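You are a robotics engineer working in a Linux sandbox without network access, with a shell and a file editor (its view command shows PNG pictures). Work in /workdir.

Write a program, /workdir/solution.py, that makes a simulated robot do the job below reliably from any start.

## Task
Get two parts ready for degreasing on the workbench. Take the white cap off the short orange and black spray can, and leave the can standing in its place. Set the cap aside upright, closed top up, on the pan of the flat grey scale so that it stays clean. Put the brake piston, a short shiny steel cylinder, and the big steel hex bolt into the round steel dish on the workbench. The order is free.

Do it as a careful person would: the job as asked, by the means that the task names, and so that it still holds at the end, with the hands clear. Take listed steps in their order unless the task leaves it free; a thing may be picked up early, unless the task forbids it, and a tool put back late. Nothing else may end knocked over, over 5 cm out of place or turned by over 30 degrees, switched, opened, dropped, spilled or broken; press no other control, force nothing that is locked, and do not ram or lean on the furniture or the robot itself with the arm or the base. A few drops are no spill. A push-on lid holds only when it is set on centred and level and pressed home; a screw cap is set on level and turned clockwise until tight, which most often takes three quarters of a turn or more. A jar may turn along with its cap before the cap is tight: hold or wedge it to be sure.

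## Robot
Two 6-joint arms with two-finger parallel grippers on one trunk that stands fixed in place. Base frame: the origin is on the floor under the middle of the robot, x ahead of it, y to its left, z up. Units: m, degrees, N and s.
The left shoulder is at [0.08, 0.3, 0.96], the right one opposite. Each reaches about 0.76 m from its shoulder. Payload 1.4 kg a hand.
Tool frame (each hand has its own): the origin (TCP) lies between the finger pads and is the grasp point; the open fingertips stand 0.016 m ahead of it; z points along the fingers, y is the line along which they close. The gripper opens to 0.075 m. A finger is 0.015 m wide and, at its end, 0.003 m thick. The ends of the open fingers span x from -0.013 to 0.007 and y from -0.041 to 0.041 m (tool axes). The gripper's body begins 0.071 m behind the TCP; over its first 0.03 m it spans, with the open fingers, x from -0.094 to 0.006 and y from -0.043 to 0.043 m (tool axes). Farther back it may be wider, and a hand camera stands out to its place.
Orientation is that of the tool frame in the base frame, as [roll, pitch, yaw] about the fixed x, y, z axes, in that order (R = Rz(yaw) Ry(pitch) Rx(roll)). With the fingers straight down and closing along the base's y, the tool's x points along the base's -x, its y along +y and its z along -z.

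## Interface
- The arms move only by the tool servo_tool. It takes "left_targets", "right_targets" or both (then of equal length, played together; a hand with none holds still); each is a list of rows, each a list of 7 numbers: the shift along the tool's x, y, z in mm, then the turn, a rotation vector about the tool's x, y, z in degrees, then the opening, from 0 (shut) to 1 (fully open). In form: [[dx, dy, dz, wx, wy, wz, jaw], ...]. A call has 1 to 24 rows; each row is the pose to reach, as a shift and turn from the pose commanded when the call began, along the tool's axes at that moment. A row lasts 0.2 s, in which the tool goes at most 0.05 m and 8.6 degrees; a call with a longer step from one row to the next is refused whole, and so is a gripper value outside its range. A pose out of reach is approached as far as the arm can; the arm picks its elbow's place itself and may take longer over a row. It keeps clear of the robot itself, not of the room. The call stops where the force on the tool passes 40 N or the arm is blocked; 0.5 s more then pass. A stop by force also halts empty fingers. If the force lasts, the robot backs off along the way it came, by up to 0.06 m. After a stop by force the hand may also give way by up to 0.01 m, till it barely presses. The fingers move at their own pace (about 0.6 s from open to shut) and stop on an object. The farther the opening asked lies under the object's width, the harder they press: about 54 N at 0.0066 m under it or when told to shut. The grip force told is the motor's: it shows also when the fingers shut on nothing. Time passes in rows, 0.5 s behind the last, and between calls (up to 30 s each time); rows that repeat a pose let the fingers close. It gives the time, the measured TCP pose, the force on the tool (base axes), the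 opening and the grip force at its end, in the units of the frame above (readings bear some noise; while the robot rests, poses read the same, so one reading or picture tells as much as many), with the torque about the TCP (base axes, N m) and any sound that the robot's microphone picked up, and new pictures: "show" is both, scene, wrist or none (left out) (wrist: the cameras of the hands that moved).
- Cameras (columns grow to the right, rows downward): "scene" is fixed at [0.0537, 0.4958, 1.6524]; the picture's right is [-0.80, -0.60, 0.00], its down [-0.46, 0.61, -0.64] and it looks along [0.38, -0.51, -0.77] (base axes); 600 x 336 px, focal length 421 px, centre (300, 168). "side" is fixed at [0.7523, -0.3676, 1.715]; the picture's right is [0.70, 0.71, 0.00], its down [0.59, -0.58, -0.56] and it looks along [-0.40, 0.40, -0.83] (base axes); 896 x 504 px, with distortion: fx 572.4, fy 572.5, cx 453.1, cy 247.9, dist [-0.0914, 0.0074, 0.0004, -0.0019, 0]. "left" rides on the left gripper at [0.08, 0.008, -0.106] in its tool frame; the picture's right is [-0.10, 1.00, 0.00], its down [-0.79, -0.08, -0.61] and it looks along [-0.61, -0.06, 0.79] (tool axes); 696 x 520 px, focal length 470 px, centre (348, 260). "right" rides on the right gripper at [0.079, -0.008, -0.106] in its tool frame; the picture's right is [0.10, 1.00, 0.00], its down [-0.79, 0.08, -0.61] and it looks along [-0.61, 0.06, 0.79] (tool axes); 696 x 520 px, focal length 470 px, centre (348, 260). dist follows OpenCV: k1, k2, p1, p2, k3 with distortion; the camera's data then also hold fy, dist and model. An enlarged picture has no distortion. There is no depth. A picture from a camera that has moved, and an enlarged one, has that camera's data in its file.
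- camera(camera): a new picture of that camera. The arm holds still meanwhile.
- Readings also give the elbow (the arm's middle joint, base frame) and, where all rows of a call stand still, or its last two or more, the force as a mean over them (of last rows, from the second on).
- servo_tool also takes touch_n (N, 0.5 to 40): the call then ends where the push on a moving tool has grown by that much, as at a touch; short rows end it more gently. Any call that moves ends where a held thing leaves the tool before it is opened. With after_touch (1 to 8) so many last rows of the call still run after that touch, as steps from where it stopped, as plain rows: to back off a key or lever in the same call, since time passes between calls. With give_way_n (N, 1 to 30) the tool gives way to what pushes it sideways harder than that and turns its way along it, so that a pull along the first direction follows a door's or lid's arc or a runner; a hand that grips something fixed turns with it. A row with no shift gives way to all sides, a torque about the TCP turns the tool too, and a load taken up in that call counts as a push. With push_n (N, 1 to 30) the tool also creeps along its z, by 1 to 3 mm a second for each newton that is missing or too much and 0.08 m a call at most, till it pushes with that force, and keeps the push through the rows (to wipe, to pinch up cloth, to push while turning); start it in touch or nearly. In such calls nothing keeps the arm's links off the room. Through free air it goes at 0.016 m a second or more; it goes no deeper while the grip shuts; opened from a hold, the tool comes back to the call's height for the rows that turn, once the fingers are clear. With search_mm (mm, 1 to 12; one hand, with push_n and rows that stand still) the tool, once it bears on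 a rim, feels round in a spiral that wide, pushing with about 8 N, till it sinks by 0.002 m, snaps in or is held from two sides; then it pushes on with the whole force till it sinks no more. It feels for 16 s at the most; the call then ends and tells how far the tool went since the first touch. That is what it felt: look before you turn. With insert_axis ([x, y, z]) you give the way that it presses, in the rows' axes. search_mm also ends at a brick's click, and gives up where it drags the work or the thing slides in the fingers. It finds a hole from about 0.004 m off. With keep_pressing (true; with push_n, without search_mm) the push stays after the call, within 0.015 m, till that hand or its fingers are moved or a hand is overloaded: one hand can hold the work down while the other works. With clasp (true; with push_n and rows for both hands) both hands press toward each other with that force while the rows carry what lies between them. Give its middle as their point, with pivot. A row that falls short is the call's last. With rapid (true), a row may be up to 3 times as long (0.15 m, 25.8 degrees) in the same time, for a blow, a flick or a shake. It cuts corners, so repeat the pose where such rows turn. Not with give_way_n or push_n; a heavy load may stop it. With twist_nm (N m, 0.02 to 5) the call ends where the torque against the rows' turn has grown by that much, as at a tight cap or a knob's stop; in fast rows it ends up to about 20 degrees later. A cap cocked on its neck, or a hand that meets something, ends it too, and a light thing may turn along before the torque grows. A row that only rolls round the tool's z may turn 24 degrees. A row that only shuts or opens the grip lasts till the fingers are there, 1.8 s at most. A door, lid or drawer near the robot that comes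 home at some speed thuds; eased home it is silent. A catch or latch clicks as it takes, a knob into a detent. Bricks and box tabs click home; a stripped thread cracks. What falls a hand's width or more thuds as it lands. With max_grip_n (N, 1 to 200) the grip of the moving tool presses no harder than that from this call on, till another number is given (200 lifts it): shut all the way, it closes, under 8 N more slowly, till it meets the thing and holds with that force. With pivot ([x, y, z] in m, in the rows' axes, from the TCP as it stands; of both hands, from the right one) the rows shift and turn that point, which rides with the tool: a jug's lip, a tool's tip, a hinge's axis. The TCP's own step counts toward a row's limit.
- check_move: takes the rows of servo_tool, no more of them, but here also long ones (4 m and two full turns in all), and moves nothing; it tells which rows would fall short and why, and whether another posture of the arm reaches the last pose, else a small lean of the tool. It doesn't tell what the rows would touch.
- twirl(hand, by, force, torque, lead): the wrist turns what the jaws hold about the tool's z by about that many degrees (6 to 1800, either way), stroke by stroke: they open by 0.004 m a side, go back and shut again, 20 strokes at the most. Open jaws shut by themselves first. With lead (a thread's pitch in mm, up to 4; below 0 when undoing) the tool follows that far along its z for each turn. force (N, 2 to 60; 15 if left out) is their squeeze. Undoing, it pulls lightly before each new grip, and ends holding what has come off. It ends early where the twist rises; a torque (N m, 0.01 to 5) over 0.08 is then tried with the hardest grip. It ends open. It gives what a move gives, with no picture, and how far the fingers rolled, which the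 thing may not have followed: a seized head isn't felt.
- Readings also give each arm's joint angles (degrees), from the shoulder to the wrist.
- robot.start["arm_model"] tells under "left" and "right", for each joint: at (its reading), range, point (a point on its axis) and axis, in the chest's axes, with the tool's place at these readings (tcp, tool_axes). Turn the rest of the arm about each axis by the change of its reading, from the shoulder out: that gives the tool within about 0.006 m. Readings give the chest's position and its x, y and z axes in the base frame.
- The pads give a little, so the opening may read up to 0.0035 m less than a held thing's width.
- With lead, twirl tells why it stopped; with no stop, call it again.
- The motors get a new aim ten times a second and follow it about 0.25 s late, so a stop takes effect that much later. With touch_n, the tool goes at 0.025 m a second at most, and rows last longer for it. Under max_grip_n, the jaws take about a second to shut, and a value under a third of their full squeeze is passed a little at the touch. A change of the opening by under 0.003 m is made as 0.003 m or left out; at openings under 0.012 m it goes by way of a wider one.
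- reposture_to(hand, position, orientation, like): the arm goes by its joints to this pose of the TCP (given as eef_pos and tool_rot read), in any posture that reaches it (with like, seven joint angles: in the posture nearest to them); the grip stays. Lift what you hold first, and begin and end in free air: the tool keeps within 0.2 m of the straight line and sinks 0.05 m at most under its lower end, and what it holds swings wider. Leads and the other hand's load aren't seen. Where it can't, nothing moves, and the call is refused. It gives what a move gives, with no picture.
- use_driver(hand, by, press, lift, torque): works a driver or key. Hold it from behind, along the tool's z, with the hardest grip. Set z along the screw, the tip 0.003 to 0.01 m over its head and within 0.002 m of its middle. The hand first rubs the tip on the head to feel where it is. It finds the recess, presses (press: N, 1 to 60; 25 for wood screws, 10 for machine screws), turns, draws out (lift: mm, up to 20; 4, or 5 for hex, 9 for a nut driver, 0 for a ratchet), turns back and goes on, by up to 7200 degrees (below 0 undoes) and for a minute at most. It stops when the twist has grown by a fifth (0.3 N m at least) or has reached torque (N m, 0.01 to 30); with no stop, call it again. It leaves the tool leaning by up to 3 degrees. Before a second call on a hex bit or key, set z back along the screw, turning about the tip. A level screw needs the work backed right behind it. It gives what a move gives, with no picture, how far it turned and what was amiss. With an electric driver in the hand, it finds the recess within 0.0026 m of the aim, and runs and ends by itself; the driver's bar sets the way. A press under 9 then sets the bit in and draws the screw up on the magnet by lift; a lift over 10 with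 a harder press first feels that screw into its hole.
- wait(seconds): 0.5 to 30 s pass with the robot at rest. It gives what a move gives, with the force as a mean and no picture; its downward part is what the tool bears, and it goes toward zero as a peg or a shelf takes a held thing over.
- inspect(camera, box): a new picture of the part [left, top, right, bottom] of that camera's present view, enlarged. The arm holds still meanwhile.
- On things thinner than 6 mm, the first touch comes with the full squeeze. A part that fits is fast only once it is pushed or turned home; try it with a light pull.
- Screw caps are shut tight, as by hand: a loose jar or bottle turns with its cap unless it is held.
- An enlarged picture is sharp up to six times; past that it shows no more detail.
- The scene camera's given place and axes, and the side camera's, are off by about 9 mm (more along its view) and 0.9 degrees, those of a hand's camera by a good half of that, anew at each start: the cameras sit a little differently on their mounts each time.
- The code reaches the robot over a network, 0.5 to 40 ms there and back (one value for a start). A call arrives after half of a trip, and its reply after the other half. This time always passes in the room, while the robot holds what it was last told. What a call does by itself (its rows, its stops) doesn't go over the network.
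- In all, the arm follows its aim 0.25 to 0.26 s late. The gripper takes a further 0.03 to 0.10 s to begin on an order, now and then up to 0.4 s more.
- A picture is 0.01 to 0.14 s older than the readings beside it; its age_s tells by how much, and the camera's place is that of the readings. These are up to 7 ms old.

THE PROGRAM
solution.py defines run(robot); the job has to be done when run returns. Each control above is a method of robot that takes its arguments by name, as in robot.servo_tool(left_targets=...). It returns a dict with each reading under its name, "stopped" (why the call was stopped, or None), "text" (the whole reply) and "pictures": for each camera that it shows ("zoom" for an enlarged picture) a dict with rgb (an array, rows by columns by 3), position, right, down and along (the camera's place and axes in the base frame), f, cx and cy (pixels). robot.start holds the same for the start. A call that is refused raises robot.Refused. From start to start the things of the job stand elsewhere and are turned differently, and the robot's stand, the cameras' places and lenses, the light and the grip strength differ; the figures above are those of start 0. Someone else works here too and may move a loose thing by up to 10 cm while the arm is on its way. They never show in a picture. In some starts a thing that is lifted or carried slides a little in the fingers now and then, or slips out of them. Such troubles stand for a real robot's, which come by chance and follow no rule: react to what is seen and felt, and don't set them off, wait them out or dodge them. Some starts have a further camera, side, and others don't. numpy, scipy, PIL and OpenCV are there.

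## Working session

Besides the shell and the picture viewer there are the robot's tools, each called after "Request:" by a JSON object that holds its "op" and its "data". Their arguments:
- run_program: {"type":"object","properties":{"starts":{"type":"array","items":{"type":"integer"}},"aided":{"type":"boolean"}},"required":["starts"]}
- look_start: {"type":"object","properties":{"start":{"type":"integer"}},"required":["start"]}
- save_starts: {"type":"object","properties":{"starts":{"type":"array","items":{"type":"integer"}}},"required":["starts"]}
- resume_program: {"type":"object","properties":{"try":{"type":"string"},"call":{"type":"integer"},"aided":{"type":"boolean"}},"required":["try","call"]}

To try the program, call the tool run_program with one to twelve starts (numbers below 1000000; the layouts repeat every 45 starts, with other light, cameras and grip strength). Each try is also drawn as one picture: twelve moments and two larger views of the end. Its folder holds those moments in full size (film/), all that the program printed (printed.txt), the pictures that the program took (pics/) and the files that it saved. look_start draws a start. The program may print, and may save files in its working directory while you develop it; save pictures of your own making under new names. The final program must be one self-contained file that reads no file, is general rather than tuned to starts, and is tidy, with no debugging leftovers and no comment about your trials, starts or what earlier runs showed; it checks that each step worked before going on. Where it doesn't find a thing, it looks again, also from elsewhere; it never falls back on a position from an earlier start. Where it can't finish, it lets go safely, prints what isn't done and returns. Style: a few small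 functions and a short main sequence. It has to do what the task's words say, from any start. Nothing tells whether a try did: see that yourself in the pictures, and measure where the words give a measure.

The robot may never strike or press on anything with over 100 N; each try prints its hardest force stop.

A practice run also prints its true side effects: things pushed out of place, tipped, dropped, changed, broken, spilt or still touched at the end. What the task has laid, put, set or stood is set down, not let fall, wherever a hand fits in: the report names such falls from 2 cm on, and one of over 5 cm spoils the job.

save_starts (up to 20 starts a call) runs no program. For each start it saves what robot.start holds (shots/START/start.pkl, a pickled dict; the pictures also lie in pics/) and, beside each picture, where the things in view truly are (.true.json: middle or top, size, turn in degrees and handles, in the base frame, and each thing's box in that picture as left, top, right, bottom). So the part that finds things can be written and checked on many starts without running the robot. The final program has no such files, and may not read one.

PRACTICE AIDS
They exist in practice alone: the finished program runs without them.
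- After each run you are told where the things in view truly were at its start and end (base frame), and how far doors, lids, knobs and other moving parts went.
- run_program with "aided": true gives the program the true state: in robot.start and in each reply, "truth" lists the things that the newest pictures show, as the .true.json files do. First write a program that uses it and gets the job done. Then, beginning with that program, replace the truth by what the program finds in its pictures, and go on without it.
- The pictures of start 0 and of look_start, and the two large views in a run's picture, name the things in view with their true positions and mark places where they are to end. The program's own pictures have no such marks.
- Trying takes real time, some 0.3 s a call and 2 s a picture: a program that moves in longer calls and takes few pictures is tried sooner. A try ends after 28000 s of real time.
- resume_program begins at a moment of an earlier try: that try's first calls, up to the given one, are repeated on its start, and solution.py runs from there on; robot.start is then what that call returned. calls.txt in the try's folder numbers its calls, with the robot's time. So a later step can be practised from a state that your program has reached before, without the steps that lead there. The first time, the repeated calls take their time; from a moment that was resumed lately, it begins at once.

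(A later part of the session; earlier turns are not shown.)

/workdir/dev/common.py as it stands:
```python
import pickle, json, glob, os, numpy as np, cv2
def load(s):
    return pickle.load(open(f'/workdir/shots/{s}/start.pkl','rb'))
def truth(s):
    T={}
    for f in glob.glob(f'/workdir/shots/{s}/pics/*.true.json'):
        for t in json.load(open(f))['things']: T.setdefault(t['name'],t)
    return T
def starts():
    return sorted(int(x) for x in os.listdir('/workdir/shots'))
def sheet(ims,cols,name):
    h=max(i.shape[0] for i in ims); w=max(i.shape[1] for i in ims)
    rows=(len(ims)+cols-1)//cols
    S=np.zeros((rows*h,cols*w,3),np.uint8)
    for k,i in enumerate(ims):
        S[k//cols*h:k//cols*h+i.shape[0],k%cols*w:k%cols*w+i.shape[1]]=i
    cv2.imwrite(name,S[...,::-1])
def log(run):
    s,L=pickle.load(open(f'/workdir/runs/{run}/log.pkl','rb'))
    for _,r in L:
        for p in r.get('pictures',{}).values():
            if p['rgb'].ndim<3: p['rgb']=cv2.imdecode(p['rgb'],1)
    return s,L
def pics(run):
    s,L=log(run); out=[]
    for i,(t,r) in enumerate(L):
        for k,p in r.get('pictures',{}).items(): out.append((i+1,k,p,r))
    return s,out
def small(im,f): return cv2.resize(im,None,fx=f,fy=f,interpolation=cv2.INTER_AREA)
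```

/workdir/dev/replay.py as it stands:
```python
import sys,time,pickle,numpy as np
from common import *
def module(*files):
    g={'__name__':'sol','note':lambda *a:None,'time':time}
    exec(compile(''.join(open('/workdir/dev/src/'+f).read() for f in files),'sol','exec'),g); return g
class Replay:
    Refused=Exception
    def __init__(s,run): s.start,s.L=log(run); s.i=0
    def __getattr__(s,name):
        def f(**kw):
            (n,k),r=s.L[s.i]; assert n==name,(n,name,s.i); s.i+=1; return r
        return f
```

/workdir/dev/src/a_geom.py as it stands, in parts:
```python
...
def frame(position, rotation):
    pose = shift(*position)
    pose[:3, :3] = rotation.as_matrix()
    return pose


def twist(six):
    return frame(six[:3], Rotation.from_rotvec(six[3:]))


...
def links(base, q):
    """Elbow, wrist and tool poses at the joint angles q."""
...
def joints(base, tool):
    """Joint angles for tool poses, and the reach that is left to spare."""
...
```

```bash
cd /workdir/dev; cut -c1-200 ../runs/013_start0/notes.txt | grep -v '^Trace\|^  File\|^    [a-z~^]' | sed -n 8,140p
```

```text
   #1 1.0 l 2 r [-0.3,-0.1,-50.0,-0.0,-0.0,0.0,1.0]  -> (0.3054 0.2985 0.9307) F (-1.4 0.4 -2.0) w 0.0749  
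   #2 3.2 l 8 r [88.7,28.2,-108.9,-2.4,-25.2,-10.4,1.0]  -> (0.2195 0.3275 1.0455) F (0.0 -4.4 -1.4) w 0.0749  
   #3 4.1 r 2 r [-0.3,0.3,-50.0,-0.0,0.0,0.0,1.0]  -> (0.3049 -0.3001 0.9319) F (-0.3 -1.1 -2.1) w 0.0749  
   #4 6.3 r 8 r [88.1,-26.9,-107.7,2.5,-25.4,9.8,1.0]  -> (0.2207 -0.3272 1.0432) F (1.2 0.9 0.9) w 0.0749  
>> survey 
>> travel  left
   #5 7.0 l 1 r [3.8,0.3,4.1,-0.2,1.0,-0.3,1.0]  -> (0.2177 0.3275 1.0411) F (1.2 -0.2 3.5) w 0.0749  
>> travel  right
   #6 7.8 r 1 r [4.1,-1.0,1.6,0.1,1.1,0.0,1.0]  -> (0.2176 -0.3283 1.041) F (-0.7 -1.7 0.3) w 0.0749  
>> travel  left
   #16 10.2 l 8 r [-18.3,-125.8,9.9,14.7,0.3,31.4,1.0]  -> (0.2567 0.2113 1.0332) F (-2.8 3.5 -3.5) w 0.0749  
>> travel  left
   #18 12.3 l 8 r [72.6,90.7,-40.6,-14.4,-1.1,-30.6,1.0]  -> (0.2222 0.3256 1.0446) F (0.4 1.2 1.2) w 0.0749  
refine (? (0.7905 [0.006, 0.0017, 0.0007, 0.0]) moved [5.9, 1.6, 0.6, 0.0] sight 1.0) [18 0.2s]
tour (left 1 [-0.0, 0.1, 0.3, 2.3, -0.2, 0.9]) [18 1.0s]
>> travel  right
   #19 15.5 r 8 r [-18.0,126.7,9.4,-14.8,0.2,-31.7,1.0]  -> (0.2555 -0.2094 1.0355) F (1.5 2.3 2.1) w 0.0749  
>> travel  right
   #21 17.6 r 8 r [74.8,-91.5,-38.9,14.8,-1.2,31.5,1.0]  -> (0.2224 -0.3256 1.0439) F (2.1 1.1 3.0) w 0.0749  
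refine (? (0.6938 [-0.0029, -0.0065, 0.0051, 0.0]) moved [-2.9, -6.5, 5.1, 0.0] sight 1.0) [21 0.2s]
tour (right 1 [0.0, -0.0, 0.0, -0.1, -0.1, 0.1]) [21 0.5s]
search (can 3 (0.692 [0.5697, 0.1185, 0.85, 0.0])) [21 1.5s]
search (tall can 3 (0.6608 [0.6634, 0.3178, 0.85, 0.0])) [21 0.4s]
search (scale 3 (0.7815 [0.5135, 0.3042, 0.85, -0.0016])) [21 2.7s]
search (dish 3 (0.7463 [0.4287, -0.194, 0.85, 0.0])) [21 0.3s]
search (piston 3 (0.7332 [0.4528, 0.0757, 0.85, 0.0])) [21 0.3s]
search (bolt 3 (0.4607 [0.6225, -0.082, 0.85, 3.2949])) [21 7.7s]
>> put_in_dish  piston
>> pick_up  piston
refine (can (0.7327 [0.57, 0.1194, 0.85, 0.0]) moved [0.2, 0.8, 0.0, 0.0] sight 1.0) [22 0.1s]
optimise (plan_pick ([65.4603, 43.9091, -67.2414, 0.0182, -0.0229] 0.0166)) [22 1.3s]
   #23 33.5 r 2 r [0.0,0.0,0.0,0.0,0.0,0.0,0.9]  -> (0.2218 -0.3258 1.0433) F (1.7 -0.1 0.1) w 0.064  
>> travel  right
   #24 37.9 r 19 r [-92.8,400.5,165.8,-43.1,-15.0,-62.0,0.9]  -> (0.4418 0.0405 0.935) F (-4.4 -2.9 -1.9) w 0.064  
refine (piston (0.6764 [0.4523, 0.0755, 0.85, 0.0]) moved [-0.6, -0.3, 0.0, 0.0] sight 2.0) [26 0.2s]
   #27 39.9 r 6 r [15.2,-1.7,67.6,0.1,-0.1,-0.7,0.9]  -> (0.4564 0.0712 0.8766) F (-1.3 -0.9 -0.3) w 0.064  
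   #28 40.6 r 1 r [-0.6,-1.1,1.8,0.4,-0.1,0.1,0.9]  -> (0.4574 0.0724 0.8749) F (-2.9 -3.2 0.5) w 0.064  
   #29 41.9 r 2 r [0.0,0.0,0.0,0.0,0.0,0.0,0.0] {'max_grip_n': 200} -> (0.4588 0.0734 0.8758) F (-0.4 -1.1 1.1) w 0.0331  
   #30 43.4 r 5 r [-34.6,-0.1,-46.1,0.0,0.0,-0.0,0.0]  -> (0.4523 0.0658 0.9143) F (-0.1 -0.8 -3.6) w 0.0331  
      TRUE piston [0.451, 0.064, 0.902] yaw -116.0 tilt 2
refine (dish (0.6365 [0.432, -0.1952, 0.85, 0.0]) moved [3.3, -1.3, 0.0, 0.0] sight 0.575) [31 0.0s]
optimise (put_in_dish ([-22.089, 0.0285, -0.004] 0.0084)) [31 0.3s]
>> travel  right
optimise (travel ([0.0, 0.0002, 0.0232, 0.0] -0.3817)) [31 0.5s]
   #32 48.3 r 17 r [160.3,-123.4,-180.4,49.8,-2.5,52.1,0.0]  -> (0.4636 -0.2005 0.946) F (0.2 0.7 0.8) w 0.0328  
      TRUE piston [0.463, -0.2, 0.937] yaw 171.0 tilt 9
   #33 49.0 r 1 r [3.0,-3.2,6.4,1.2,0.3,-0.3,0.0]  -> (0.465 -0.203 0.94) F (0.0 -0.2 0.6) w 0.0328  
      TRUE piston [0.464, -0.202, 0.931] yaw 171.0 tilt 9
refine (dish (0.6941 [0.4262, -0.1988, 0.85, 0.0]) moved [-5.9, -3.6, 0.0, 0.0] sight 1.425) [35 0.1s]
>> set_down right
   #36 50.6 r 4 r [39.6,-4.5,34.1,0.4,0.2,-0.4,0.0]  -> (0.4619 -0.2066 0.8902) F (0.1 0.6 3.5) w 0.0328  
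      TRUE piston [0.462, -0.206, 0.882] yaw 170.0 tilt 9
   #37 51.3 r 1 r [2.9,-0.2,0.4,-0.2,0.3,-0.5,0.0]  -> (0.4618 -0.2067 0.8897) F (-1.8 0.8 1.1) w 0.0328  
   #38 52.0 r 1 r [2.5,-0.0,0.1,-0.1,0.2,-0.3,0.0]  -> (0.4624 -0.2066 0.8897) F (0.5 1.6 1.8) w 0.0328  
   #39 52.7 r 1 r [2.9,-0.2,-0.3,0.0,0.5,0.1,0.0]  -> (0.4634 -0.2062 0.8896) F (0.3 1.1 1.4) w 0.0328  
   #40 53.4 r 1 r [3.5,-0.7,-1.1,0.1,0.9,0.1,0.0]  -> (0.4632 -0.2062 0.8895) F (1.0 0.7 1.0) w 0.0328  
   #41 54.1 r 1 r [3.3,-0.7,-1.0,0.1,0.8,-0.3,0.0]  -> (0.4631 -0.2059 0.8896) F (3.3 0.5 1.8) w 0.0328  
   #42 55.2 r 1 r [17.3,-1.0,13.4,0.2,0.8,-0.2,0.0] {'touch_n': 4} -> (0.4637 -0.205 0.8898) F (-3.4 -1.8 -0.2) w 0.0328 stopped in row 1 (right hand): the force on the tool changed by as much as was 
      TRUE piston [0.464, -0.206, 0.882] yaw 171.0 tilt 10
   #43 56.3 r 2 r [0.0,0.0,0.0,0.0,0.0,0.0,0.7]  -> (0.4636 -0.205 0.8899) F (-1.9 -0.3 0.3) w 0.0511  
      TRUE piston [0.464, -0.206, 0.879] yaw 171.0 tilt 0
   #44 57.6 r 4 r [-33.8,-1.8,-38.4,0.3,1.1,-0.2,0.7]  -> (0.4572 -0.2065 0.9323) F (-2.9 -2.2 -2.7) w 0.0511  
>> put_in_dish  bolt
>> pick_up  bolt
refine (can (0.7312 [0.5715, 0.1167, 0.85, 0.0]) moved [1.4, -2.8, 0.0, 0.0] sight 1.0) [45 0.1s]
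optimise (plan_pick ([2.4728, 38.1699, -25.2221, -0.0121, 0.0032] 0.022)) [45 1.2s]
   #46 60.0 r 2 r [0.0,0.0,0.0,0.0,0.0,0.0,0.5]  -> (0.4579 -0.2066 0.935) F (-0.1 0.0 -1.5) w 0.0398  
>> travel  right
optimise (travel ([0.0033, 0.0, 0.0, 0.0038] -0.2647)) [46 0.5s]
   #47 62.4 r 7 r [-87.4,133.1,79.9,-6.4,5.0,-6.5,0.5]  -> (0.592 -0.0886 0.9458) F (-12.0 -7.2 -3.9) w 0.0398  
   #48 63.2 r 1 r [8.0,0.9,7.6,-0.1,1.3,-0.8,0.5]  -> (0.5906 -0.0866 0.9367) F (-11.6 -7.3 -2.1) w 0.0398  
refine (bolt (0.6066 [0.6261, -0.0873, 0.85, 3.3049]) moved [3.6, -5.3, 0.0, 9.9] sight 1.4914) [50 0.2s]
   #51 65.4 r 6 r [12.5,-2.9,66.7,0.3,0.0,0.1,0.5]  -> (0.6216 -0.0844 0.8819) F (0.7 0.7 1.3) w 0.0398  
   #52 66.1 r 1 r [3.1,-3.5,4.4,0.3,0.3,0.2,0.5]  -> (0.6213 -0.087 0.8741) F (2.3 1.7 1.9) w 0.0398  
   #53 66.8 r 1 r [-2.1,-0.9,-1.4,0.0,-0.3,0.5,0.5]  -> (0.6225 -0.0892 0.8744) F (-2.7 -1.2 0.7) w 0.0398  
   #54 67.5 r 1 r [-1.1,1.3,-1.9,0.1,-0.3,0.1,0.5]  -> (0.6225 -0.0892 0.8745) F (1.3 0.6 1.5) w 0.0398  
   #55 68.3 r 1 r [-1.0,1.3,-1.8,-0.0,-0.2,0.1,0.5]  -> (0.6215 -0.0896 0.8714) F (10.8 5.0 1.9) w 0.0398  
   #56 69.0 r 1 r [-3.7,1.7,-3.6,-0.0,-0.4,-0.0,0.5]  -> (0.6205 -0.0887 0.8733) F (-7.4 -2.8 -2.3) w 0.0398  
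   #57 69.9 r 1 r [5.2,0.8,9.6,-0.1,-0.6,0.1,0.5] {'touch_n': 4} -> (0.6219 -0.0882 0.8727) F (5.4 2.6 0.8) w 0.0398 stopped in row 1 (right hand): the force on the tool changed by as much as was aske
   #58 71.0 r 2 r [0.0,0.0,0.0,0.0,0.0,0.0,0.0] {'max_grip_n': 200} -> (0.6221 -0.0882 0.8727) F (2.6 1.7 -0.2) w 0.0086  
   #59 72.5 r 5 r [-30.6,-0.2,-49.5,-0.0,0.0,0.0,0.0]  -> (0.6147 -0.0907 0.9186) F (-1.3 -1.6 -2.6) w 0.0086  
      TRUE bolt [0.626, -0.092, 0.904] yaw -177.0 tilt 1
refine (dish (0.6971 [0.4312, -0.2007, 0.85, 0.0]) moved [5.0, -2.0, 0.0, 0.0] sight 0.975) [60 0.0s]
optimise (put_in_dish ([-25.2886, -0.0244, 0.0049] 0.0089)) [60 0.3s]
>> travel  right
   #61 75.2 r 9 r [155.5,-97.9,-137.1,7.2,-1.1,10.1,0.0]  -> (0.4111 -0.1921 0.9386) F (3.5 0.9 0.1) w 0.0086  
      TRUE bolt [0.422, -0.194, 0.926] yaw 171.0 tilt 1
   #62 75.9 r 1 r [0.6,-3.9,3.1,0.3,0.4,0.2,0.0]  -> (0.4119 -0.1964 0.9369) F (-0.6 0.8 0.3) w 0.0086  
      TRUE bolt [0.422, -0.198, 0.924] yaw 170.0 tilt 1
refine (dish (0.7668 [0.431, -0.2007, 0.85, 0.0]) moved [-0.2, 0.0, 0.0, 0.0] sight 1.65) [64 0.1s]
>> set_down right
   #65 77.5 r 4 r [30.9,-0.5,41.2,-0.0,0.2,-0.3,0.0]  -> (0.4237 -0.1936 0.9011) F (-1.9 0.8 4.1) w 0.0082  
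      TRUE piston [0.474, -0.205, 0.879] yaw 167.0 tilt 0
      TRUE bolt [0.434, -0.194, 0.891] yaw 167.0 tilt 28
   #66 78.5 r 2 r [17.6,-5.8,5.2,1.3,3.0,-1.4,0.0]  -> (0.4225 -0.1928 0.8957) F (-1.2 -0.7 6.5) w 0.0082  
      TRUE bolt [0.433, -0.194, 0.887] yaw 167.0 tilt 35
   #67 79.4 r 2 r [13.1,-6.1,2.2,1.2,2.3,-1.1,0.0]  -> (0.4215 -0.1926 0.8945) F (0.1 0.5 9.6) w 0.0082  
   #68 80.3 r 2 r [11.5,-6.0,2.0,1.1,2.3,-0.9,0.0]  -> (0.4213 -0.1934 0.8941) F (-1.3 -0.3 10.9) w 0.0082  
   #69 81.3 r 2 r [11.3,-5.2,1.7,0.9,2.2,-0.8,0.0]  -> (0.4202 -0.194 0.893) F (-3.3 -0.1 10.5) w 0.0082  
   #70 82.0 r 1 r [9.8,-4.3,1.6,0.9,2.0,-0.6,0.0]  -> (0.4198 -0.1943 0.8925) F (-1.2 0.5 14.3) w 0.0082  
   #71 83.0 r 2 r [22.1,-4.3,16.7,1.1,2.1,-0.5,0.0] {'touch_n': 4} -> (0.42 -0.1957 0.8844) F (-0.9 -0.5 -2.7) w 0.0082 stopped in row 1 (right hand): the force on the tool changed by as much as was a
      TRUE piston [0.481, -0.211, 0.879] yaw 175.0 tilt 0
      TRUE bolt [0.431, -0.198, 0.874] yaw 168.0 tilt 21
   #72 84.1 r 2 r [0.0,0.0,0.0,0.0,0.0,0.0,0.3]  -> (0.4191 -0.196 0.8846) F (-0.8 -1.3 -2.0) w 0.0261  
      TRUE bolt [0.429, -0.203, 0.872] yaw 166.0 tilt 0
   #73 85.4 r 4 r [-29.8,-1.6,-45.2,0.4,1.7,-0.6,0.3]  -> (0.4134 -0.1966 0.9367) F (0.7 0.3 -3.8) w 0.0261  
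>> set_cap_aside 
>> travel  left
   #74 86.2 l 1 r [-2.4,0.6,-1.1,-0.6,-1.9,-2.8,1.0]  -> (0.2227 0.3252 1.0469) F (1.6 1.9 3.6) w 0.0749  
>> travel  right
   #75 88.7 r 10 r [65.2,-163.4,-182.4,0.1,13.1,-0.2,0.3]  -> (0.2239 -0.3274 1.0416) F (0.8 1.1 -3.6) w 0.0261  
   #76 90.4 r 2 r [0.0,0.0,0.0,0.0,0.0,0.0,1.0]  -> (0.2238 -0.327 1.0417) F (-0.3 0.9 -0.7) w 0.0749  
refine (can (0.7341 [0.5718, 0.1164, 0.85, 0.0]) moved [0.2, -0.3, 0.0, 0.0] sight 1.0) [77 0.1s]
optimise (plan_pull ([97.6439, 85.3634, 0.1023, -69.549, 57.011, -11.0934, -0.0213] 0.0127)) [77 3.3s]
>> travel  right
   #78 99.1 r 24 r [-241.1,419.7,177.2,-90.5,-40.0,-62.1,1.0]  -> (0.5862 0.0316 0.9977) F (-5.4 -1.4 1.1) w 0.0749  
   #79 100.0 r 2 r [4.3,0.8,5.1,-1.3,-0.5,-0.9,1.0]  -> (0.5859 0.0358 0.9909) F (-15.9 -4.7 -0.9) w 0.0749  
   #80 100.8 r 1 r [6.9,0.3,4.7,-0.5,0.2,0.4,1.0]  -> (0.5843 0.0404 0.9854) F (0.3 0.7 1.5) w 0.0749  
>> close_in  right can 
refine (can (0.6823 [0.5711, 0.1241, 0.8538, 0.0]) moved [-0.8, 7.6, 3.8, 0.0] sight 0.5061) [81 0.2s]
   #82 102.7 r 6 r [17.5,-1.1,43.5,0.0,0.1,0.1,1.0]  -> (0.577 0.0817 0.9618) F (-4.0 -1.6 0.8) w 0.0749  
   #83 103.4 r 1 r [-2.9,-2.9,-0.1,0.6,0.0,-0.6,1.0]  -> (0.5794 0.083 0.9632) F (-10.3 -5.1 -0.5) w 0.0749  
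   #84 104.1 r 1 r [-1.4,-0.3,-1.0,0.1,0.0,0.1,1.0]  -> (0.5807 0.0836 0.9665) F (10.8 3.4 0.2) w 0.0749  
   #85 104.8 r 1 r [1.9,1.1,-1.1,-0.1,0.1,0.4,1.0]  -> (0.5806 0.0829 0.962) F (4.0 1.5 0.9) w 0.0749  
   #86 105.5 r 1 r [-2.6,0.8,-0.8,-0.2,-0.2,-0.1,1.0]  -> (0.5796 0.0806 0.9593) F (-13.6 -4.6 -0.8) w 0.0749  
   #87 106.3 r 1 r [-5.5,-0.4,1.1,-0.1,-0.3,-0.9,1.0]  -> (0.5802 0.0829 0.9609) F (5.7 2.4 -1.1) w 0.0749  
refine (can (0.7506 [0.5723, 0.1159, 0.8516, 0.0]) moved [1.1, -8.2, -2.2, 0.0] sight 0.6591) [88 0.2s]
   #89 107.3 r 2 r [-0.7,0.4,11.0,-0.0,0.2,-0.1,1.0]  -> (0.5775 0.0927 0.9758) F (-3.9 -1.2 1.1) w 0.0749  
   #90 108.3 r 2 r [14.9,-0.7,2.0,0.4,0.2,1.2,1.0]  -> (0.5789 0.0935 0.9629) F (0.0 -0.7 1.4) w 0.0749  
   #91 109.1 r 1 r [2.0,0.5,0.5,0.0,0.2,0.1,1.0]  -> (0.5787 0.0942 0.9576) F (8.1 3.8 1.0) w 0.0749  
   #92 109.8 r 1 r [-3.2,0.4,-0.6,-0.3,-0.1,-0.4,1.0]  -> (0.578 0.0943 0.9572) F (2.6 0.6 -0.8) w 0.0749  
   #93 110.5 r 1 r [-3.6,-0.3,-0.9,-0.1,-0.2,-0.5,1.0]  -> (0.5783 0.094 0.9595) F (1.8 0.1 0.7) w 0.0749  
refine (can (0.7338 [0.5723, 0.1193, 0.8526, 0.0]) moved [0.0, 3.4, 1.0, 0.0] sight 0.6591) [94 0.1s]
```

```bash
cd /workdir/dev; cut -c1-170 ../runs/013_start0/notes.txt | grep -v '^Trace\|^  File\|^    [a-z~^]' | sed -n 141,175p
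cat > show.py <<'E'
from common import *
import sys
run=sys.argv[1]; idx=[int(a) for a in sys.argv[2].split(',')]; f=float(sys.argv[3]) if len(sys.argv)>3 else .6
s,P=pics(run); ims=[]
for i,k,p,r in P:
    if i in idx: im=small(p['rgb'],f).copy(); cv2.putText(im,f'{i} {k}',(3,14),0,.5,(255,255,0)); ims.append(im)
sheet(ims,min(len(ims),int(1700/(696*f))),'a.png')
E
python - <<'E'
from common import *
s,P=pics('013_start0'); print([(i,k) for i,k,p,r in P])
E
python show.py 013_start0 25,34,49,63,81,88,94,101,107,108,109,110
```

```text
   #95 111.8 r 3 r [-2.7,-0.4,22.9,-0.1,-0.4,0.2,1.0]  -> (0.5752 0.1156 0.9638) F (-14.1 -7.7 0.1) w 0.0749  
   #96 112.5 r 1 r [3.5,-0.6,1.5,0.6,0.3,0.8,1.0]  -> (0.5768 0.1161 0.9582) F (4.6 1.2 1.3) w 0.0749  
   #97 113.2 r 1 r [-2.1,1.0,0.8,-0.2,0.2,-0.2,1.0]  -> (0.5751 0.1174 0.9562) F (-0.5 -1.3 0.0) w 0.0749  
   #98 113.9 r 1 r [-4.0,-0.5,-0.9,-0.2,0.0,-0.7,1.0]  -> (0.5763 0.1172 0.9614) F (4.3 0.8 0.1) w 0.0749  
refine (can (0.7289 [0.5728, 0.1152, 0.849, 0.0]) moved [0.4, -4.2, -3.7, 0.0] sight 0.6136) [99 0.1s]
   #100 114.8 r 1 r [5.1,0.7,-3.9,-0.0,-0.4,-0.1,1.0]  -> (0.5759 0.1138 0.9449) F (-2.6 -0.8 -0.4) w 0.0749  
   #101 115.8 r 2 r [-11.6,0.1,-2.1,0.0,-0.8,-1.4,1.0]  -> (0.574 0.115 0.9572) F (-2.5 -1.4 -1.2) w 0.0749  
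   #102 116.6 r 1 r [0.8,-1.9,-2.4,0.2,0.4,0.4,1.0]  -> (0.576 0.1135 0.9621) F (-6.6 -3.3 -0.9) w 0.0749  
   #103 117.3 r 1 r [5.5,-0.0,-0.3,0.1,0.4,0.6,1.0]  -> (0.5757 0.1131 0.9667) F (-10.3 -3.5 -0.6) w 0.0749  
   #104 118.2 r 2 r [10.1,-0.3,0.4,0.2,-0.0,1.0,1.0]  -> (0.5745 0.1133 0.9559) F (2.6 1.6 1.0) w 0.0749  
   #105 118.9 r 1 r [-0.7,-1.6,-0.8,0.2,0.2,-0.3,1.0]  -> (0.5752 0.1123 0.9557) F (-15.7 -7.2 0.4) w 0.0749  
   #106 120.0 r 2 r [0.0,0.0,0.0,0.0,0.0,0.0,0.0] {'max_grip_n': 200} -> (0.5767 0.1119 0.9593) F (-3.1 -0.9 0.3) w 0.0655  
>> travel  left
   #107 124.3 l 19 r [-265.1,-212.6,128.1,53.8,-25.2,60.0,1.0]  -> (0.5551 0.1821 1.0615) F (-0.6 0.5 0.9) w 0.0749  
   #108 125.2 l 1 r [0.1,-4.8,6.5,1.3,-0.0,0.2,1.0]  -> (0.553 0.1752 1.0578) F (3.2 -0.1 2.7) w 0.0749  
>> close_in  left cap 
refine (cap (0.1621 [0.5759, 0.1203, 0.9771, 0.0]) moved [3.1, 5.1, -2.0, 0.0] sight 0.1219) [109 0.2s]
!! TROUBLE in close_in the cap is not where it was
>> survey 
>> travel  left
   #110 129.8 l 19 r [146.3,-251.7,-216.8,-54.4,25.0,-60.4,1.0]  -> (0.2266 0.3256 1.0454) F (1.4 -0.6 1.7) w 0.0749  
>> travel  right
optimise (travel ([0.0556, 0.22, 0.0126, 0.0055] -4.2922)) [110 0.8s]
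!! TROUBLE in travel there is no clear way for the right hand
         ~~~~^^^^^^^^^^^^
           ~~~^^^^^^^^
           ~~~^^^^^^^^
<run_path>.Trouble: there is no clear way for the right hand

cpu 26.0405 calls 110
[(7, 'zoom'), (8, 'zoom'), (9, 'zoom'), (10, 'zoom'), (11, 'zoom'), (12, 'zoom'), (13, 'zoom'), (14, 'zoom'), (15, 'zoom'), (17, 'left'), (20, 'right'), (22, 'zoom'), (25, 'right'), (26, 'zoom'), (31, 'zoom'), (34, 'right'), (35, 'zoom'), (45, 'zoom'), (49, 'right'), (50, 'zoom'), (60, 'zoom'), (63, 'right'), (64, 'zoom'), (77, 'zoom'), (81, 'right'), (88, 'right'), (94, 'right'), (99, 'right'), (109, 'left')]
```

View /workdir/dev/a.png

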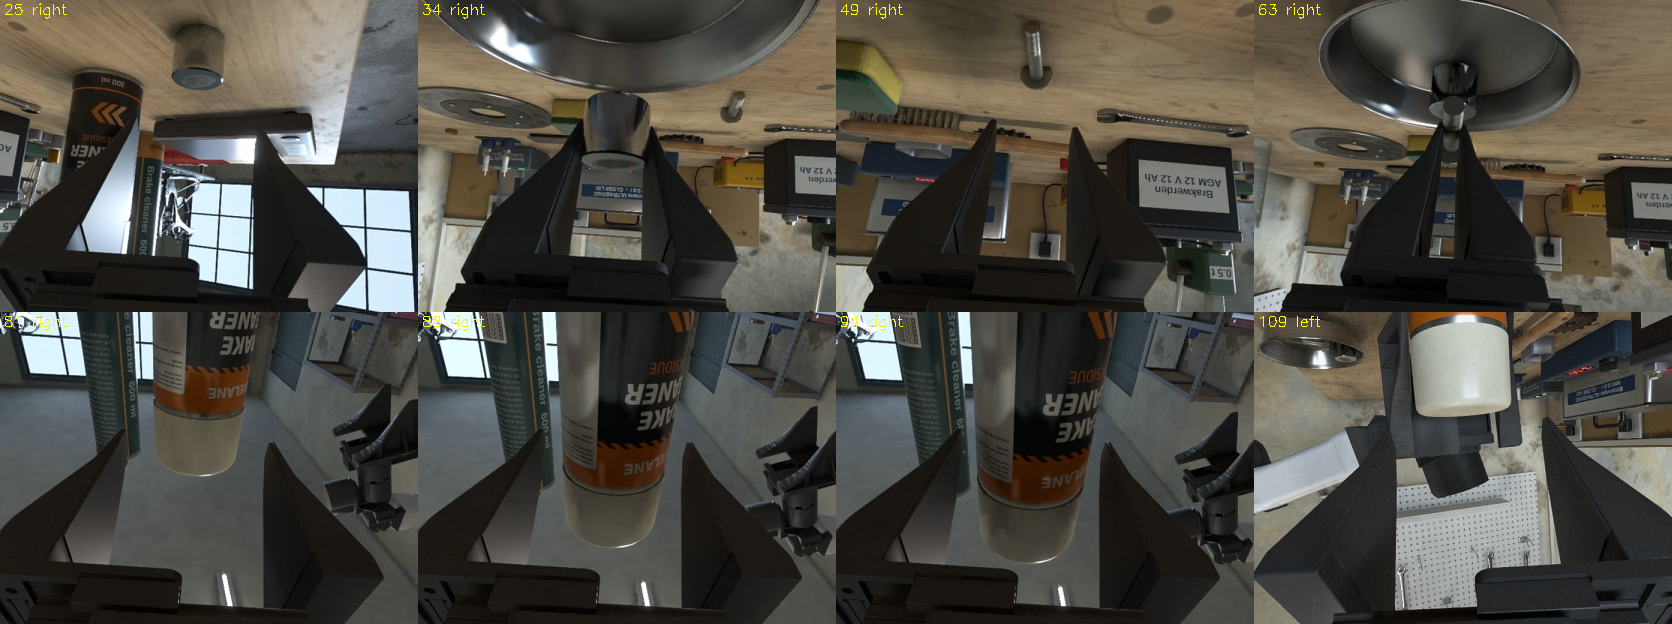

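```bash
cd /workdir/dev; cat > t_joint.py <<'E'
from replay import *
g=module('a_geom.py'); globals().update({k:v for k,v in g.items() if not k.startswith('__')})
s,L=log(sys.argv[1]); h=sys.argv[2]; a,b=int(sys.argv[3]),int(sys.argv[4]); base=np.array([.06,.3 if h=='left' else -.3,.96])
rd=lambda r:frame(r[h+'_eef_pos'],Rotation.from_euler('xyz',r[h+'_tool_rot'],degrees=True))
cmd=rd(s); prev=s; np.set_printoptions(suppress=True,linewidth=200,precision=1,floatmode='fixed')
J=lambda r:np.delete(r[h+'_joint angles'],2)
for i,((n,k),r) in enumerate(L):
    if n!='servo_tool': continue
    if h+'_targets' in k:
        row=np.array(k[h+'_targets'][-1][:6]); d=twist(np.r_[row[:3]/1000,np.radians(row[3:])]); cmd=cmd@d
        if a<=i+1<=b:
            q0=joints(base,rd(prev))[0]; q1,sp=joints(base,rd(prev)@d)
            q=joints(base,rd(r))[0]; eps=1e-5; P=links(base,q)[2]; Jm=np.array([np.r_[(links(base,q+eps*e)[2][:3,3]-P[:3,3]),Rotation.from_matrix(links(base,q+eps*e)[2][:3,:3]@P[:3,:3].T).as_rotvec()]/eps for e in np.eye(6)])
            tau=Jm@np.r_[r[h+'_force'],r[h+'_wrist_torque']]
            print(i+1,'sp%3.0f'%(sp*1000),'ask',np.degrees(q1-q0),'got',J(r)-J(prev),'tau',tau.round(1),(r['stopped'] or '')[:20], [l for l in r['text'].split('\n') if 'short' in l or 'reach' in l])
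    prev=r
E
python t_joint.py 013_start0 right 78 106;  python t_joint.py 013_start0 right 47 57
```

```text
78 sp 18 ask [ 27.2  96.4 -71.0 -65.7 -77.6 -23.4] got [ 27.0  94.7 -69.9 -65.4 -77.4 -23.6] tau [ 1.0 -0.8  0.2  0.4 -0.8  0.3]  []
79 sp 19 ask [ 0.4  1.3 -0.9 -0.9 -1.0 -0.3] got [ 0.3  1.7 -1.0 -1.8 -1.2  0.2] tau [ 2.8 -0.0  1.8  1.4 -2.4  0.7]  []
80 sp 17 ask [ 0.4  1.2 -1.1  0.7  0.0 -0.3] got [ 0.4  0.8 -0.4 -0.1 -0.1  0.1] tau [ 0.2 -0.9 -0.6 -0.2 -0.0 -0.0]  []
82 sp 15 ask [ 4.0  4.3 -2.2 -7.5  3.9  5.7] got [ 4.1  4.2 -1.5 -7.7  3.3  5.9] tau [ 0.7 -0.4  0.3  0.4 -0.7  0.3]  []
83 sp 15 ask [-0.0  0.2 -0.8  0.2  0.6 -0.2] got [ 0.0  0.3 -0.9  0.1  0.5 -0.3] tau [ 1.3  0.2  1.3  0.9 -1.7  0.4]  []
84 sp 15 ask [-0.1 -0.2 -0.0  0.2  0.1  0.1] got [ 0.0  0.1 -0.6  0.3  0.2  0.1] tau [-2.3  0.0 -1.1 -0.8  1.7 -0.4]  []
85 sp 15 ask [-0.1 -0.3  0.8 -0.2 -0.1  0.0] got [ 0.0  0.0  0.6 -0.1  0.2 -0.1] tau [-0.7 -0.5 -0.7 -0.4  0.6 -0.2]  []
86 sp 15 ask [-0.1 -0.3  0.2 -0.2 -0.4  0.2] got [-0.2  0.0  0.2  0.8 -0.3 -0.3] tau [ 2.7  0.4  1.7  1.2 -2.1  0.6]  []
87 sp 15 ask [ 0.1 -0.2 -0.3 -0.7 -0.1  0.3] got [ 0.2 -0.1  0.8 -2.7  0.0  1.3] tau [-1.0  0.7 -0.2 -0.4  1.0 -0.3]  []
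89 sp 13 ask [ 1.1  1.2 -2.5  1.0  1.0  0.2] got [ 0.9  0.5 -4.1  2.9  0.4 -0.6] tau [ 1.0 -0.8 -0.1  0.2 -0.7  0.2]  []
90 sp 13 ask [ 0.1  1.0  1.3 -1.9  0.5  0.9] got [ 0.1  0.9  1.1 -2.1  0.4  1.2] tau [-0.3 -0.8 -0.5 -0.1 -0.1  0.0]  []
91 sp 13 ask [ 0.1 -0.0  0.2  0.5  0.2 -0.5] got [ 0.1  0.0  0.9 -0.4  0.6 -0.1] tau [-1.2 -0.5 -1.1 -0.7  1.2 -0.3]  []
92 sp 13 ask [-0.1 -0.0 -0.7  0.8 -0.4 -0.5] got [ 0.0  0.0 -0.1  0.3 -0.2 -0.1] tau [-0.8  0.5  0.1 -0.0  0.5 -0.0]  []
93 sp 13 ask [-0.1 -0.1 -0.4  0.1 -0.2 -0.1] got [ 0.0  0.0 -0.8  1.7  0.0 -1.4] tau [-0.7 -0.4 -0.4 -0.2  0.3 -0.0]  []
95 sp  7 ask [ 2.1  3.7 -6.4 -0.2  1.8  3.1] got [ 1.9  3.5 -6.7 -0.2  1.1  2.7] tau [ 2.0 -0.3  1.0  1.0 -2.4  0.5]  []
96 sp  7 ask [0.2 0.1 0.2 0.1 0.8 0.4] got [ 0.1  0.0  1.3 -1.6  0.9  1.3] tau [-1.2 -0.8 -0.8 -0.4  0.6 -0.2]  []
97 sp  7 ask [ 0.1  0.0 -0.9  1.6 -0.1 -0.9] got [0.1 0.0 0.2 0.3 0.1 0.0] tau [-0.4 -0.0  0.0  0.0 -0.2 -0.0]  []
98 sp  7 ask [-0.1  0.3 -1.6  1.7 -0.3 -1.0] got [ 0.0  0.9 -3.5  3.9  0.0 -1.8] tau [-1.4 -0.0 -0.3 -0.3  0.7 -0.2]  []
100 sp  9 ask [-0.4 -1.4  4.4 -3.8 -0.5  0.6] got [-0.2  0.0  3.1 -1.6 -0.2 -0.1] tau [ 0.6  0.4  0.5  0.3 -0.3  0.2]  []
101 sp  9 ask [-0.1 -1.5  1.5 -2.2 -0.3  0.8] got [ 0.0 -1.9  2.6 -3.9 -0.5  1.3] tau [ 0.3  0.7  0.6  0.3 -0.3  0.0]  []
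102 sp  9 ask [-0.2  0.6 -1.7  2.2  0.1 -0.7] got [-0.2  0.0 -1.0  0.8  0.0 -0.1] tau [ 1.0  0.5  0.9  0.6 -1.0  0.2]  []
103 sp  9 ask [-0.0  0.4 -0.1  0.9  0.2 -0.5] got [ 0.0  0.0 -1.7  2.9  0.0 -1.5] tau [ 2.5  0.2  1.0  0.8 -1.7  0.4]  []
104 sp  9 ask [-0.1  0.4  1.5 -2.2  0.1  1.2] got [ 0.1  0.1  2.7 -3.6  0.0  2.1] tau [-0.2 -0.5 -0.6 -0.3  0.4 -0.0]  []
105 sp  9 ask [-0.1  0.5 -1.4  1.6  0.1 -0.9] got [-0.1  0.0 -0.5  1.6  0.0 -1.3] tau [ 2.8 -0.3  1.3  1.2 -2.7  0.6]  []
106 sp 10 ask [0.0 0.0 0.0 0.0 0.0 0.0] got [-0.1  0.0 -0.6  0.1  0.2  0.0] tau [ 0.8 -0.1  0.2  0.2 -0.5  0.2]  []
47 sp 32 ask [  6.1  41.0 -62.2  25.5  -3.9  -0.7] got [  6.0  39.9 -62.0  25.2  -3.4  -0.2] tau [-1.3  2.2  4.1  3.3  0.4 -0.3]  []
48 sp 32 ask [ 0.1  1.2 -0.1  0.3 -0.4 -0.5] got [ 0.1  1.1 -0.4  0.4 -0.6 -0.5] tau [-1.4  1.4  3.4  3.1  0.4 -0.2]  []
51 sp 25 ask [-1.4 10.0 -4.5 -5.6 -0.5 -1.1] got [-1.1  9.7 -5.1 -5.1 -0.6 -1.2] tau [ 0.2 -0.8 -0.7 -0.4 -0.0  0.1]  []
52 sp 25 ask [-0.3  0.3  0.5 -0.5  0.1  0.0] got [-0.2  0.5  0.5 -0.4  0.0 -0.3] tau [ 0.5 -1.3 -1.2 -0.7 -0.1  0.0]  []
53 sp 25 ask [-0.1 -0.3  0.1 -0.1  0.0  0.3] got [-0.3  0.0  0.0 -0.1 -0.2  0.1] tau [-0.1 -0.2  0.4  0.5  0.1 -0.1]  []
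54 sp 25 ask [ 0.2 -0.3  0.2 -0.1  0.3  0.2] got [ 0.0  0.0  0.0 -0.1  0.1  0.1] tau [ 0.1 -1.0 -0.9 -0.5  0.0 -0.0]  []
55 sp 25 ask [ 0.1 -0.2  0.0  0.0  0.1  0.2] got [ 0.0  0.0  0.8 -0.5  0.0  0.1] tau [ 0.6 -2.0 -3.3 -2.7 -0.2  0.1]  []
56 sp 25 ask [ 0.2 -0.1 -0.8  0.5  0.2  0.0] got [ 0.1  0.0 -0.7  0.9  0.1  0.1] tau [ 0.0  2.0  2.6  1.9 -0.1 -0.1]  []
57 sp 28 ask [ 0.0  0.2  2.4 -3.1  0.1 -0.0] got [ 0.1  0.0  0.4 -0.8  0.2  0.0] tau [ 0.3 -1.0 -1.7 -1.4 -0.1  0.1] stopped in row 1 (ri []
```

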